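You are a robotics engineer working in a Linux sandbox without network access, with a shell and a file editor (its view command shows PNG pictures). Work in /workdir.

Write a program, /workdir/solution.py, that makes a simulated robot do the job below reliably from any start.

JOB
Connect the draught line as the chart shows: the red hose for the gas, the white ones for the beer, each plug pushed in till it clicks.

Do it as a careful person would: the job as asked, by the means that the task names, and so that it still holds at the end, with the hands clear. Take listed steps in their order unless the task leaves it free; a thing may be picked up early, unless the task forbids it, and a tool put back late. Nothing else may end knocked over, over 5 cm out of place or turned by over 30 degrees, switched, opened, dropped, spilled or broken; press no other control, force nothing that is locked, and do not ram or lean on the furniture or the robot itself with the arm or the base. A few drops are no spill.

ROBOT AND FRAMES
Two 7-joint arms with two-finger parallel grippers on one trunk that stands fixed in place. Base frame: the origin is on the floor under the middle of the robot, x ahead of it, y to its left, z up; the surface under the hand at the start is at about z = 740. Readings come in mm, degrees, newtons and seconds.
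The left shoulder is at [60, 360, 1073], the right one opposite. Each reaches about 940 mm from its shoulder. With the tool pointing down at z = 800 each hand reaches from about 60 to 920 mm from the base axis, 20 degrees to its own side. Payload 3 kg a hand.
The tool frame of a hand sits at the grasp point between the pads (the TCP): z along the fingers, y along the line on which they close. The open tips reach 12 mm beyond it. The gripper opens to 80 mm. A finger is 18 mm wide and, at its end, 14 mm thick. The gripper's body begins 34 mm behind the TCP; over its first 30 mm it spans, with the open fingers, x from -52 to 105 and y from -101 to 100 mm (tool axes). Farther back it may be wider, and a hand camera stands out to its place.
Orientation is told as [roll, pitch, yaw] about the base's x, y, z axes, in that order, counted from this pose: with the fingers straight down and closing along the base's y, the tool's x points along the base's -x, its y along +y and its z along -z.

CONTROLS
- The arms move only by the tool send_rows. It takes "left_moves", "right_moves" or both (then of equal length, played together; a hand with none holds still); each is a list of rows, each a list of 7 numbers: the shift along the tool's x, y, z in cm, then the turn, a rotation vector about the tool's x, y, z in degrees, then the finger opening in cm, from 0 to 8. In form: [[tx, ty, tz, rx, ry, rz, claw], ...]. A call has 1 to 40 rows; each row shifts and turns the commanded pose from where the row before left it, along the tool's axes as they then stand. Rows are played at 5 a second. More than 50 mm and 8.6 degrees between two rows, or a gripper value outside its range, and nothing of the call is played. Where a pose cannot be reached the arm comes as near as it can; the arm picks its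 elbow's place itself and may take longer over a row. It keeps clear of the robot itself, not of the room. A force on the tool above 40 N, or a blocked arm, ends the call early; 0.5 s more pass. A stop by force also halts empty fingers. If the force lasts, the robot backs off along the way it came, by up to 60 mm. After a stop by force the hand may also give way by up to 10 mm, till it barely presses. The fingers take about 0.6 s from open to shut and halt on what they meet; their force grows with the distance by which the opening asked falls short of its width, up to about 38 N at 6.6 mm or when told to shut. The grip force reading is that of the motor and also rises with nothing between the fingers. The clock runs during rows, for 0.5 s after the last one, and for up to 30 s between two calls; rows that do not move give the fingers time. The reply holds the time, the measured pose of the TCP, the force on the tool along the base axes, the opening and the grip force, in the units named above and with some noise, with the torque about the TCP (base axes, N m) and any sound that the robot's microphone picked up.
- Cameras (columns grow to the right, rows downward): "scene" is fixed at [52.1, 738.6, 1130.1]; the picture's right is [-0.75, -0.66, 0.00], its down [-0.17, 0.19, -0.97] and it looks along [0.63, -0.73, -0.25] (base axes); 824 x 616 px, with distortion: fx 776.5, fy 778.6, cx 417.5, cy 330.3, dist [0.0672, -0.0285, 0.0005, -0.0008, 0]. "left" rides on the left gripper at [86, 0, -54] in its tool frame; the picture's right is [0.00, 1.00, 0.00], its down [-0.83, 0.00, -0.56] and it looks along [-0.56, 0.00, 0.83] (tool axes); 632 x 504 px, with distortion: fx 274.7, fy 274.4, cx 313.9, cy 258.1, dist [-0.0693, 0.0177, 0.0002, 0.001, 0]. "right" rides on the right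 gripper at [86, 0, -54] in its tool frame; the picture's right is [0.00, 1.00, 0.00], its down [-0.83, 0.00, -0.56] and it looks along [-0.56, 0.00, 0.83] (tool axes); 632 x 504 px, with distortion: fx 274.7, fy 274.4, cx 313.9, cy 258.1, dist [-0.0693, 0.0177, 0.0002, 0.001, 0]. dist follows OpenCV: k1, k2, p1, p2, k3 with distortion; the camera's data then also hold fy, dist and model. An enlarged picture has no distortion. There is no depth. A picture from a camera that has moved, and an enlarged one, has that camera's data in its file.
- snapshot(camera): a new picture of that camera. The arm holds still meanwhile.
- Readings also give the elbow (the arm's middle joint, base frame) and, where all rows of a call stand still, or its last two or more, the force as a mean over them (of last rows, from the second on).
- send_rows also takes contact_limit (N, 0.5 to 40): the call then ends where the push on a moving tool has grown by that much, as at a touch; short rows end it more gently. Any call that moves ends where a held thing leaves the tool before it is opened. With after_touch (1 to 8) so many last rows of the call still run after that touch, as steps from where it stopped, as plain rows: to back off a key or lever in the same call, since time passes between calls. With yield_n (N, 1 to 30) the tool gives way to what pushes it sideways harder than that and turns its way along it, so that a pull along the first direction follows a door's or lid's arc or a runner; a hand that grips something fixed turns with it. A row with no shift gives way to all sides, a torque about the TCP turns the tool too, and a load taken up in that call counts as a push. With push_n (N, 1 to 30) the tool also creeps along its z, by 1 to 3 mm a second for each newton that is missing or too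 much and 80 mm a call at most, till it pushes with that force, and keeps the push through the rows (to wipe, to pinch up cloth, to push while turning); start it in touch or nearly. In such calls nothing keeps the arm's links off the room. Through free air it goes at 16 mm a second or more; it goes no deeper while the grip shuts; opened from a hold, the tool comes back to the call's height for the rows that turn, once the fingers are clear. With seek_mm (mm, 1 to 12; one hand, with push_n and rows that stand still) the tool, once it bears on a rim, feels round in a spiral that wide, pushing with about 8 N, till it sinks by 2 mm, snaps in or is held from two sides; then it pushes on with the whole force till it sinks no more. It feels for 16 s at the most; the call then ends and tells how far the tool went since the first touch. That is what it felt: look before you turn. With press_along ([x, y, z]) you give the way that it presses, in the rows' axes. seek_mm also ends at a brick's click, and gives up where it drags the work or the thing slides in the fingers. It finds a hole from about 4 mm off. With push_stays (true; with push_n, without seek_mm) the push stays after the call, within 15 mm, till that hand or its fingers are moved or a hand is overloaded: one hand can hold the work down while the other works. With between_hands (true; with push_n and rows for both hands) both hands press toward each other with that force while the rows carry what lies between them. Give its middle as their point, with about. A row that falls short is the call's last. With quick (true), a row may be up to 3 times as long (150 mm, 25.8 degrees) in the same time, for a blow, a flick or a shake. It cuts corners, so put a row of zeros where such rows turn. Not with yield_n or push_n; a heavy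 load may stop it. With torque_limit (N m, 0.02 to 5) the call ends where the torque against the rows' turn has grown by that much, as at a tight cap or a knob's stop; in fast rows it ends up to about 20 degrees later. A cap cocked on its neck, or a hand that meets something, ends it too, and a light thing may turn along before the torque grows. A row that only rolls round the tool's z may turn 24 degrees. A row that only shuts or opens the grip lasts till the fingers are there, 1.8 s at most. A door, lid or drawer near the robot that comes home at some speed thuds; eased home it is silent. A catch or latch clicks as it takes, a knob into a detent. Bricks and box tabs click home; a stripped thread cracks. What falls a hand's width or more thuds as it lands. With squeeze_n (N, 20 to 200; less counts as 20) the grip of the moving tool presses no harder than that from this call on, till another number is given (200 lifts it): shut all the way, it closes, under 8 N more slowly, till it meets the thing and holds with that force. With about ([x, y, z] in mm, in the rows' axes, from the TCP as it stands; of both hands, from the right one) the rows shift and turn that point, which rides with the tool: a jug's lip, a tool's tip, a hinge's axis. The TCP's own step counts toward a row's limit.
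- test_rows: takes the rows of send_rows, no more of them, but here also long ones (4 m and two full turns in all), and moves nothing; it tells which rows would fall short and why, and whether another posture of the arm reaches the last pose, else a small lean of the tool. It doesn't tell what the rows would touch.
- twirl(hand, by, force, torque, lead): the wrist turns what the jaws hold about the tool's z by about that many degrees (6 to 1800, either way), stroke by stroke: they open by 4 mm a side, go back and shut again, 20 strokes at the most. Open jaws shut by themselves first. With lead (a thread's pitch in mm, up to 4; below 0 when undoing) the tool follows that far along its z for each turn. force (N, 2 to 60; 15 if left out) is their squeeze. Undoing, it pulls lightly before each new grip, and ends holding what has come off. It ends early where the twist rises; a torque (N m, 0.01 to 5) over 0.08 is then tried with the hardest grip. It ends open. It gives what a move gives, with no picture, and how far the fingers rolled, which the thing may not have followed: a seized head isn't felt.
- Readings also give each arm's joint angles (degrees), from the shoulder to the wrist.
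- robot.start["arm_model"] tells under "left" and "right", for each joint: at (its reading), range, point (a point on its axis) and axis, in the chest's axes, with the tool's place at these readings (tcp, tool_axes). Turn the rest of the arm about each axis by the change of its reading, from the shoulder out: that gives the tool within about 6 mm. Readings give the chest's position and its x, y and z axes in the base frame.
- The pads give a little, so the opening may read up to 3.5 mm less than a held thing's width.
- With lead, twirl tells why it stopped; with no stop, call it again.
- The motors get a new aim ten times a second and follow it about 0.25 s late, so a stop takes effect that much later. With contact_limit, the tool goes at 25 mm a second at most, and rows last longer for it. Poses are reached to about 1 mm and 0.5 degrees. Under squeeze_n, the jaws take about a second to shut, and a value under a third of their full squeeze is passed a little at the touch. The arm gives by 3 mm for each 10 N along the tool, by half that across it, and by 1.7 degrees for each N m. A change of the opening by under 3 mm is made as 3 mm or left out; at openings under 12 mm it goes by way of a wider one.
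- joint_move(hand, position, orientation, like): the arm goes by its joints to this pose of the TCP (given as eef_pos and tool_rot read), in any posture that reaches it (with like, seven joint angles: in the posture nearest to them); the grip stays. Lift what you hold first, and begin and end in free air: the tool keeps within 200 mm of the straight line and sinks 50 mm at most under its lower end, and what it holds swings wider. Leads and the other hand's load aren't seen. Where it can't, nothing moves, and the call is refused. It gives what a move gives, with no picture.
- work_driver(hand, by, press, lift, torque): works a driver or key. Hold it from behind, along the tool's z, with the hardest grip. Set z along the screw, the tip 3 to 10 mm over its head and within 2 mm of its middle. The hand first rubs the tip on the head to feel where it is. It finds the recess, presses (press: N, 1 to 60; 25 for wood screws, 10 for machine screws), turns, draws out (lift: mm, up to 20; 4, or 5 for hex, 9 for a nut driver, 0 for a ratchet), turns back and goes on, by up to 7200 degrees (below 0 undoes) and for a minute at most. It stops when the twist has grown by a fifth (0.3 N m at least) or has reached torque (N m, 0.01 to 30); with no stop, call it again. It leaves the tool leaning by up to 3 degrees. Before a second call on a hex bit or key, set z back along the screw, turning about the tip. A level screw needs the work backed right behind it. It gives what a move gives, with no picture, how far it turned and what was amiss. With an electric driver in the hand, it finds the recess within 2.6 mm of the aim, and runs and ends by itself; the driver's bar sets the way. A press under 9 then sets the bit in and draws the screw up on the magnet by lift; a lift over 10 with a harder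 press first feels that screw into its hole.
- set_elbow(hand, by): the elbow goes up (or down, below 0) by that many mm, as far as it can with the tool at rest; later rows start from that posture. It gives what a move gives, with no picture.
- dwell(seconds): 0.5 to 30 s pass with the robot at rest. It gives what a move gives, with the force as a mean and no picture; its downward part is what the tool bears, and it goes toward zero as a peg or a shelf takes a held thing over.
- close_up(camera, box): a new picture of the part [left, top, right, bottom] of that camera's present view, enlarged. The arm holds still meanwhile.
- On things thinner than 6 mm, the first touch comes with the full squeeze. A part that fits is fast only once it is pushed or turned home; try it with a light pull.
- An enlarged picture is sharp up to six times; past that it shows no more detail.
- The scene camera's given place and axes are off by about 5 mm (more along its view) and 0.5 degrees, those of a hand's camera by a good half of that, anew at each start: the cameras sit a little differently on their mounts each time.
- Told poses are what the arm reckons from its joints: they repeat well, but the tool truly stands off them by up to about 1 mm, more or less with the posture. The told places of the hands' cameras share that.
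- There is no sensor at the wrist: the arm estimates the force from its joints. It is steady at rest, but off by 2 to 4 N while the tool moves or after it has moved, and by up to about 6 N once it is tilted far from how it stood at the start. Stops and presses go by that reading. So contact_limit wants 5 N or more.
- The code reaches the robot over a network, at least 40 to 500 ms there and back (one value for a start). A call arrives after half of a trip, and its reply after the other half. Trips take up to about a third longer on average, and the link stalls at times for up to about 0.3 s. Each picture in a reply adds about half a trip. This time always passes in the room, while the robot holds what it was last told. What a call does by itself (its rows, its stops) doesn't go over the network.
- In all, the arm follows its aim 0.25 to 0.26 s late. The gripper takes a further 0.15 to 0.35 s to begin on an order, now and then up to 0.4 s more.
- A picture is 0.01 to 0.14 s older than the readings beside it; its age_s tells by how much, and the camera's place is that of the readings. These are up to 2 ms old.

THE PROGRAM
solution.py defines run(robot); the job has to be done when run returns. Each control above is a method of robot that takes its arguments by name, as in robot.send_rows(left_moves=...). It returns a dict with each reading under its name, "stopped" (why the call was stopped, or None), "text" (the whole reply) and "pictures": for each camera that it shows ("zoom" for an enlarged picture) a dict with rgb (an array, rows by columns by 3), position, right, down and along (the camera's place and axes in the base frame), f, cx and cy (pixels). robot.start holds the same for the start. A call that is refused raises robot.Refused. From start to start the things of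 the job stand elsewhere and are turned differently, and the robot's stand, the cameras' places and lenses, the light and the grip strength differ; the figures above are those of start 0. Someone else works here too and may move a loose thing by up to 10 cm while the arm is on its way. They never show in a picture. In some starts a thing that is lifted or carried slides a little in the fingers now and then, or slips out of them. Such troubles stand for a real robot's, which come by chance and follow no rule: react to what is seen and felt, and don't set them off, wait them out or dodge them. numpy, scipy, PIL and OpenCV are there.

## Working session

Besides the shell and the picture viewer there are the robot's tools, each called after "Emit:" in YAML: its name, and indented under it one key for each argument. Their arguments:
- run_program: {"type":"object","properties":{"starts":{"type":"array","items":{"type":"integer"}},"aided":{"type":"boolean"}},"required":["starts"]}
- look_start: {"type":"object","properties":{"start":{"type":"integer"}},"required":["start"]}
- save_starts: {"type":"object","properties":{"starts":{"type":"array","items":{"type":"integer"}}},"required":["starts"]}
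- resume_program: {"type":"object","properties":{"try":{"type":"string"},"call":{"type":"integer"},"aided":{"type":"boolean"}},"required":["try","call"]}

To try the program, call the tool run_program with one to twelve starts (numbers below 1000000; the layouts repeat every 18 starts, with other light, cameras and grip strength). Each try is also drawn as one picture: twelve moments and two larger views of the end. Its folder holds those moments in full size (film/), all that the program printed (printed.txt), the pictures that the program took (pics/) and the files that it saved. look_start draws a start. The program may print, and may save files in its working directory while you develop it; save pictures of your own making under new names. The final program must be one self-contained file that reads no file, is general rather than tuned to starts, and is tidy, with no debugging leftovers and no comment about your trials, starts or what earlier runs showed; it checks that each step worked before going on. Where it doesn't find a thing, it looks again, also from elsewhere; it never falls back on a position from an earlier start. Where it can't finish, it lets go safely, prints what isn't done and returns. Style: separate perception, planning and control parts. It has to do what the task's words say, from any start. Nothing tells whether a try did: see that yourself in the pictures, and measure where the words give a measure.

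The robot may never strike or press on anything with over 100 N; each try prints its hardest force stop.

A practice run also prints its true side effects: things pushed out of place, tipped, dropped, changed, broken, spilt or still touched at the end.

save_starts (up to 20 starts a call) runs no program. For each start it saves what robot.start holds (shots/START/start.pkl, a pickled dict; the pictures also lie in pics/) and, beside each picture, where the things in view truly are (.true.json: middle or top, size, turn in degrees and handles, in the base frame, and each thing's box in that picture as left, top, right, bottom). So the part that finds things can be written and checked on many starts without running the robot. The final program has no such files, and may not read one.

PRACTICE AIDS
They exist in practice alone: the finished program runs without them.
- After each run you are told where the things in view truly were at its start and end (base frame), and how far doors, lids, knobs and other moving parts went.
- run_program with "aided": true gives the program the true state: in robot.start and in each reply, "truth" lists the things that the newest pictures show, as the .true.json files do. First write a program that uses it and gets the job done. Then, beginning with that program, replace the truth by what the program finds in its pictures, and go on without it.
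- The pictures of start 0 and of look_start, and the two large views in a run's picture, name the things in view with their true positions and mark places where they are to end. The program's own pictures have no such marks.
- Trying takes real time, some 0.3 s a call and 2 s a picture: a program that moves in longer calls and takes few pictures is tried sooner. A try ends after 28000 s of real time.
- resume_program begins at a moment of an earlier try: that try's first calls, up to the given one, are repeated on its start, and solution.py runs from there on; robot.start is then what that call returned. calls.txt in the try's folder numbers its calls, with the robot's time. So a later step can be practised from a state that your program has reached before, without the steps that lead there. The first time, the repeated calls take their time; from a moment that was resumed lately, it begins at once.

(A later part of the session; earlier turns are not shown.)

Emit:
run_program:
  starts: [287,288,289,290,291,292]

```text
start 287: the program ran to its end; ended at 702 s after 304 calls; force stops 0; side effects: none; picture: runs/079_start287/film.png
truly, at the start (base frame, mm): red hose middle [586.0, 163.0, 744.0]; hose plug middle [527.0, 43.0, 748.0], turned -11.0 degrees; hose plug middle [582.0, 29.0, 748.0], turned -10.0 degrees; white hose middle [447.0, 218.0, 744.0]; hose plug middle [392.0, 96.0, 748.0], turned -9.0 degrees; hose plug middle [446.0, 84.0, 748.0], turned -9.0 degrees; white hose middle [468.0, -176.0, 746.0]; hose plug middle [524.0, -53.0, 748.0], turned -35.0 degrees; hose plug middle [569.0, -88.0, 748.0], turned -28.0 degrees; white hose middle [413.0, -193.0, 745.0]; hose plug middle [401.0, -58.0, 748.0], turned 0.0 degrees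; hose plug middle [446.0, -66.0, 749.0], turned -89.0 degrees; stubby bottle middle [597.0, 407.0, 824.0], turned -15.0 degrees; stubby bottle middle [683.0, 407.0, 824.0], turned -65.0 degrees; notched divider middle [465.0, 395.0, 780.0], turned 0.0 degrees; stubby bottle middle [597.0, 493.0, 824.0], turned -40.0 degrees
truly, at the end (base frame, mm): red hose middle [501.0, 250.0, 770.0]; hose plug middle [629.0, 199.0, 792.0], turned -92.0 degrees; hose plug middle [629.0, 300.0, 792.0], turned -90.0 degrees; white hose middle [519.0, 13.0, 774.0]; hose plug middle [629.0, -126.0, 792.0], turned -87.0 degrees; hose plug middle [629.0, 151.0, 792.0], turned 148.0 degrees; white hose middle [515.0, -148.0, 768.0]; hose plug middle [629.0, -27.0, 792.0], turned -84.0 degrees; hose plug middle [629.0, -270.0, 792.0], turned -74.0 degrees; white hose middle [510.0, -68.0, 768.0]; hose plug middle [629.0, 37.0, 792.0], turned -87.0 degrees; hose plug middle [629.0, -174.0, 792.0], turned 52.0 degrees; notched divider middle [465.0, 395.0, 780.0], turned 0.0 degrees; locking peg middle [467.0, 496.0, 749.0], turned -90.0 degrees; stubby bottle middle [597.0, 493.0, 824.0], turned -40.0 degrees; stubby bottle middle [597.0, 407.0, 824.0], turned -15.0 degrees
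All four lines are connected.

start 288: the program ran to its end; ended at 657 s after 287 calls; force stops 1, the hardest at 40 N; side effects: none; picture: runs/079_start288/film.png
truly, at the start (base frame, mm): red hose middle [642.0, 176.0, 744.0]; hose plug middle [573.0, 66.0, 748.0], turned -22.0 degrees; hose plug middle [622.0, 40.0, 748.0], turned -19.0 degrees; white hose middle [482.0, 223.0, 744.0]; hose plug middle [448.0, 93.0, 748.0], turned 1.0 degrees; hose plug middle [504.0, 90.0, 748.0], turned 1.0 degrees; white hose middle [599.0, -208.0, 744.0]; hose plug middle [579.0, -75.0, 748.0], turned 0.0 degrees; hose plug middle [635.0, -79.0, 748.0], turned 0.0 degrees; white hose middle [491.0, -154.0, 744.0]; hose plug middle [476.0, -20.0, 748.0], turned -2.0 degrees; hose plug middle [532.0, -26.0, 748.0], turned -2.0 degrees; notched divider middle [515.0, 395.0, 780.0], turned 0.0 degrees; stubby bottle middle [647.0, 407.0, 824.0], turned -15.0 degrees; stubby bottle middle [733.0, 407.0, 824.0], turned -65.0 degrees; stubby bottle middle [647.0, 493.0, 824.0], turned -40.0 degrees
truly, at the end (base frame, mm): red hose middle [552.0, 239.0, 769.0]; hose plug middle [679.0, 199.0, 792.0], turned -92.0 degrees; hose plug middle [679.0, 300.0, 792.0], turned -90.0 degrees; white hose middle [569.0, 13.0, 774.0]; hose plug middle [679.0, -126.0, 792.0], turned -80.0 degrees; hose plug middle [679.0, 151.0, 792.0], turned 114.0 degrees; white hose middle [565.0, -148.0, 768.0]; hose plug middle [679.0, -27.0, 792.0], turned -90.0 degrees; hose plug middle [679.0, -270.0, 792.0], turned -58.0 degrees; white hose middle [560.0, -68.0, 769.0]; hose plug middle [679.0, 37.0, 792.0], turned -88.0 degrees; hose plug middle [679.0, -174.0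, 792.0], turned 88.0 degrees; thumb nut middle [462.0, 480.0, 747.0], turned -90.0 degrees; notched divider middle [515.0, 395.0, 780.0], turned 0.0 degrees; thumb nut middle [462.0, 535.0, 747.0], turned -90.0 degrees; locking peg middle [517.0, 496.0, 749.0], turned -90.0 degrees
All four lines are connected.

start 289: the program ran to its end; ended at 637 s after 300 calls; force stops 0; side effects: none; picture: runs/079_start289/film.png
truly, at the start (base frame, mm): red hose middle [579.0, 228.0, 744.0]; hose plug middle [540.0, 99.0, 748.0], turned -2.0 degrees; hose plug middle [596.0, 94.0, 748.0], turned -1.0 degrees; white hose middle [449.0, 239.0, 744.0]; hose plug middle [424.0, 115.0, 748.0], turned -8.0 degrees; hose plug middle [480.0, 107.0, 748.0], turned -6.0 degrees; white hose middle [588.0, -121.0, 744.0]; hose plug middle [514.0, -18.0, 748.0], turned 40.0 degrees; hose plug middle [560.0, 14.0, 748.0], turned 43.0 degrees; white hose middle [382.0, -263.0, 744.0]; hose plug middle [429.0, -137.0, 748.0], turned -30.0 degrees; hose plug middle [476.0, -167.0, 748.0], turned -29.0 degrees; stubby bottle middle [597.0, 357.0, 824.0], turned -15.0 degrees; stubby bottle middle [683.0, 357.0, 824.0], turned -65.0 degrees; notched divider middle [465.0, 345.0, 780.0], turned 0.0 degrees; stubby bottle middle [597.0, 443.0, 824.0], turned -40.0 degrees
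truly, at the end (base frame, mm): red hose middle [501.0, 200.0, 770.0]; hose plug middle [629.0, 149.0, 792.0], turned -92.0 degrees; hose plug middle [629.0, 250.0, 792.0], turned -90.0 degrees; white hose middle [518.0, -42.0, 774.0]; hose plug middle [629.0, -176.0, 792.0], turned -84.0 degrees; hose plug middle [629.0, 101.0, 792.0], turned 168.0 degrees; white hose middle [514.0, -190.0, 772.0]; hose plug middle [629.0, -77.0, 792.0], turned -80.0 degrees; hose plug middle [629.0, -320.0, 792.0], turned 66.0 degrees; white hose middle [510.0, -117.0, 768.0]; hose plug middle [629.0, -13.0, 792.0], turned -85.0 degrees; hose plug middle [629.0, -224.0, 792.0], turned -2.0 degrees; thumb nut middle [412.0, 485.0, 747.0], turned -90.0 degrees; thumb nut middle [412.0, 430.0, 747.0], turned -90.0 degrees; notched divider middle [465.0, 345.0, 780.0], turned 0.0 degrees; locking peg middle [467.0, 446.0, 749.0], turned -90.0 degrees
All four lines are connected.

start 290: the program ran to its end; ended at 993 s after 370 calls; force stops 1, the hardest at 40 N; side effects: none; picture: runs/079_start290/film.png
truly, at the start (base frame, mm): red hose middle [576.0, 358.0, 744.0]; hose plug middle [570.0, 230.0, 748.0], turned 23.0 degrees; hose plug middle [622.0, 250.0, 748.0], turned 20.0 degrees; white hose middle [442.0, 266.0, 744.0]; hose plug middle [447.0, 132.0, 748.0], turned 18.0 degrees; hose plug middle [501.0, 145.0, 748.0], turned 18.0 degrees; white hose middle [513.0, -42.0, 744.0]; hose plug middle [562.0, 84.0, 748.0], turned -28.0 degrees; hose plug middle [610.0, 51.0, 748.0], turned -28.0 degrees; white hose middle [471.0, -85.0, 746.0]; hose plug middle [439.0, 44.0, 748.0], turned 1.0 degrees; hose plug middle [500.0, 47.0, 749.0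], turned -23.0 degrees; stubby bottle middle [647.0, 457.0, 824.0], turned -15.0 degrees; notched divider middle [515.0, 445.0, 780.0], turned 0.0 degrees; stubby bottle middle [733.0, 457.0, 824.0], turned -65.0 degrees; stubby bottle middle [647.0, 543.0, 824.0], turned -40.0 degrees
truly, at the end (base frame, mm): red hose middle [561.0, 319.0, 774.0]; hose plug middle [679.0, 249.0, 792.0], turned -89.0 degrees; hose plug middle [679.0, 350.0, 792.0], turned -89.0 degrees; white hose middle [569.0, 63.0, 774.0]; hose plug middle [679.0, -76.0, 792.0], turned 80.0 degrees; hose plug middle [679.0, 201.0, 792.0], turned 126.0 degrees; white hose middle [565.0, -98.0, 768.0]; hose plug middle [679.0, 23.0, 792.0], turned -76.0 degrees; hose plug middle [679.0, -220.0, 792.0], turned -87.0 degrees; white hose middle [560.0, -18.0, 769.0]; hose plug middle [679.0, 87.0, 792.0], turned -85.0 degrees; hose plug middle [679.0, -124.0, 792.0], turned 94.0 degrees; notched divider middle [515.0, 445.0, 780.0], turned 0.0 degrees; locking peg middle [517.0, 546.0, 749.0], turned -90.0 degrees; stubby bottle middle [647.0, 457.0, 824.0], turned -15.0 degrees; stubby bottle middle [647.0, 543.0, 824.0], turned -40.0 degrees
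Trying anew: the fingers met something
All four lines are connected.

start 291: the program ran to its end; ended at 772 s after 339 calls; force stops 2, the hardest at 40 N; side effects: none; picture: runs/079_start291/film.png
truly, at the start (base frame, mm): red hose middle [577.0, 343.0, 744.0]; hose plug middle [609.0, 213.0, 748.0], turned 30.0 degrees; hose plug middle [659.0, 236.0, 748.0], turned 32.0 degrees; white hose middle [609.0, 254.0, 752.0]; hose plug middle [521.0, 153.0, 748.0], turned -17.0 degrees; hose plug middle [572.0, 128.0, 748.0], turned -30.0 degrees; white hose middle [697.0, -199.0, 744.0]; hose plug middle [662.0, -70.0, 748.0], turned 7.0 degrees; hose plug middle [717.0, -67.0, 748.0], turned 7.0 degrees; white hose middle [561.0, -106.0, 744.0]; hose plug middle [493.0, 10.0, 748.0], turned 22.0 degrees; hose plug middle [547.0, 27.0, 748.0], turned 22.0 degrees; notched divider middle [565.0, 445.0, 780.0], turned 0.0 degrees; stubby bottle middle [697.0, 457.0, 824.0], turned -15.0 degrees; thumb nut middle [512.0, 530.0, 747.0], turned -90.0 degrees; locking peg middle [567.0, 546.0, 749.0], turned -90.0 degrees
truly, at the end (base frame, mm): red hose middle [601.0, 302.0, 771.0]; hose plug middle [729.0, 249.0, 792.0], turned -90.0 degrees; hose plug middle [729.0, 350.0, 792.0], turned -90.0 degrees; white hose middle [617.0, 66.0, 777.0]; hose plug middle [729.0, -76.0, 792.0], turned -100.0 degrees; hose plug middle [729.0, 201.0, 792.0], turned 91.0 degrees; white hose middle [615.0, -98.0, 769.0]; hose plug middle [729.0, 23.0, 792.0], turned -88.0 degrees; hose plug middle [729.0, -220.0, 792.0], turned 129.0 degrees; white hose middle [610.0, -18.0, 769.0]; hose plug middle [729.0, 87.0, 792.0], turned -83.0 degrees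; hose plug middle [729.0, -124.0, 792.0], turned 22.0 degrees; notched divider middle [565.0, 445.0, 780.0], turned 0.0 degrees; thumb nut middle [512.0, 530.0, 747.0], turned -90.0 degrees; thumb nut middle [512.0, 585.0, 747.0], turned -90.0 degrees; locking peg middle [567.0, 546.0, 749.0], turned -90.0 degrees
All four lines are connected.

start 292: the program ran to its end; ended at 683 s after 295 calls; force stops 0; side effects: none; picture: runs/079_start292/film.png
truly, at the start (base frame, mm): red hose middle [580.0, 205.0, 744.0]; hose plug middle [598.0, 72.0, 748.0], turned 23.0 degrees; hose plug middle [651.0, 91.0, 748.0], turned 23.0 degrees; white hose middle [484.0, 150.0, 744.0]; hose plug middle [457.0, 18.0, 748.0], turned 4.0 degrees; hose plug middle [513.0, 18.0, 748.0], turned 4.0 degrees; white hose middle [655.0, -266.0, 744.0]; hose plug middle [603.0, -156.0, 748.0], turned 36.0 degrees; hose plug middle [652.0, -128.0, 748.0], turned 38.0 degrees; white hose middle [506.0, -193.0, 744.0]; hose plug middle [447.0, -72.0, 748.0], turned 18.0 degrees; hose plug middle [501.0, -59.0, 748.0], turned 18.0 degrees; notched divider middle [515.0, 345.0, 780.0], turned 0.0 degrees; stubby bottle middle [647.0, 357.0, 824.0], turned -15.0 degrees; stubby bottle middle [647.0, 443.0, 824.0], turned -40.0 degrees; stubby bottle middle [733.0, 357.0, 824.0], turned -65.0 degrees
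truly, at the end (base frame, mm): red hose middle [551.0, 200.0, 770.0]; hose plug middle [679.0, 149.0, 792.0], turned -87.0 degrees; hose plug middle [679.0, 250.0, 792.0], turned -89.0 degrees; white hose middle [568.0, -37.0, 776.0]; hose plug middle [679.0, -176.0, 792.0], turned -81.0 degrees; hose plug middle [679.0, 101.0, 792.0], turned -94.0 degrees; white hose middle [566.0, -200.0, 770.0]; hose plug middle [679.0, -78.0, 792.0], turned 69.0 degrees; hose plug middle [679.0, -320.0, 792.0], turned -9.0 degrees; white hose middle [559.0, -118.0, 772.0]; hose plug middle [679.0, -13.0, 792.0], turned -88.0 degrees; hose plug middle [679.0, -224.0, 792.0], turned 159.0 degrees; notched divider middle [515.0, 345.0, 780.0], turned 0.0 degrees; locking peg middle [517.0, 446.0, 749.0], turned -90.0 degrees; locking peg middle [565.0, 462.0, 749.0], turned -90.0 degrees; stubby bottle middle [647.0, 443.0, 824.0], turned -40.0 degrees
All four lines are connected.
```

```bash
cd /workdir && cmp solution.py old/final_candidate_3.py && echo same; grep -nE "open\(|pickle|np\.(save|load)|imwrite|imread|truth|time\.sleep|TODO|debug" solution.py; grep -niE "#.*(trial|start [0-9]|earlier run|run [0-9])" solution.py; grep -n "print(" solution.py
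```

```text
same
2167:                print("Looking again:", trouble)
2289:                print("Trying anew:", trouble)
2298:                print("A hand is not parked:", trouble)
2304:                print("Not done: {} to {}".format(*ports))
2306:                print("Connected, but a plug may not be all the way home: {} to {}".format(*ports))
2308:            print("All four lines are connected.")
2317:        print("Giving up:", trouble)
```

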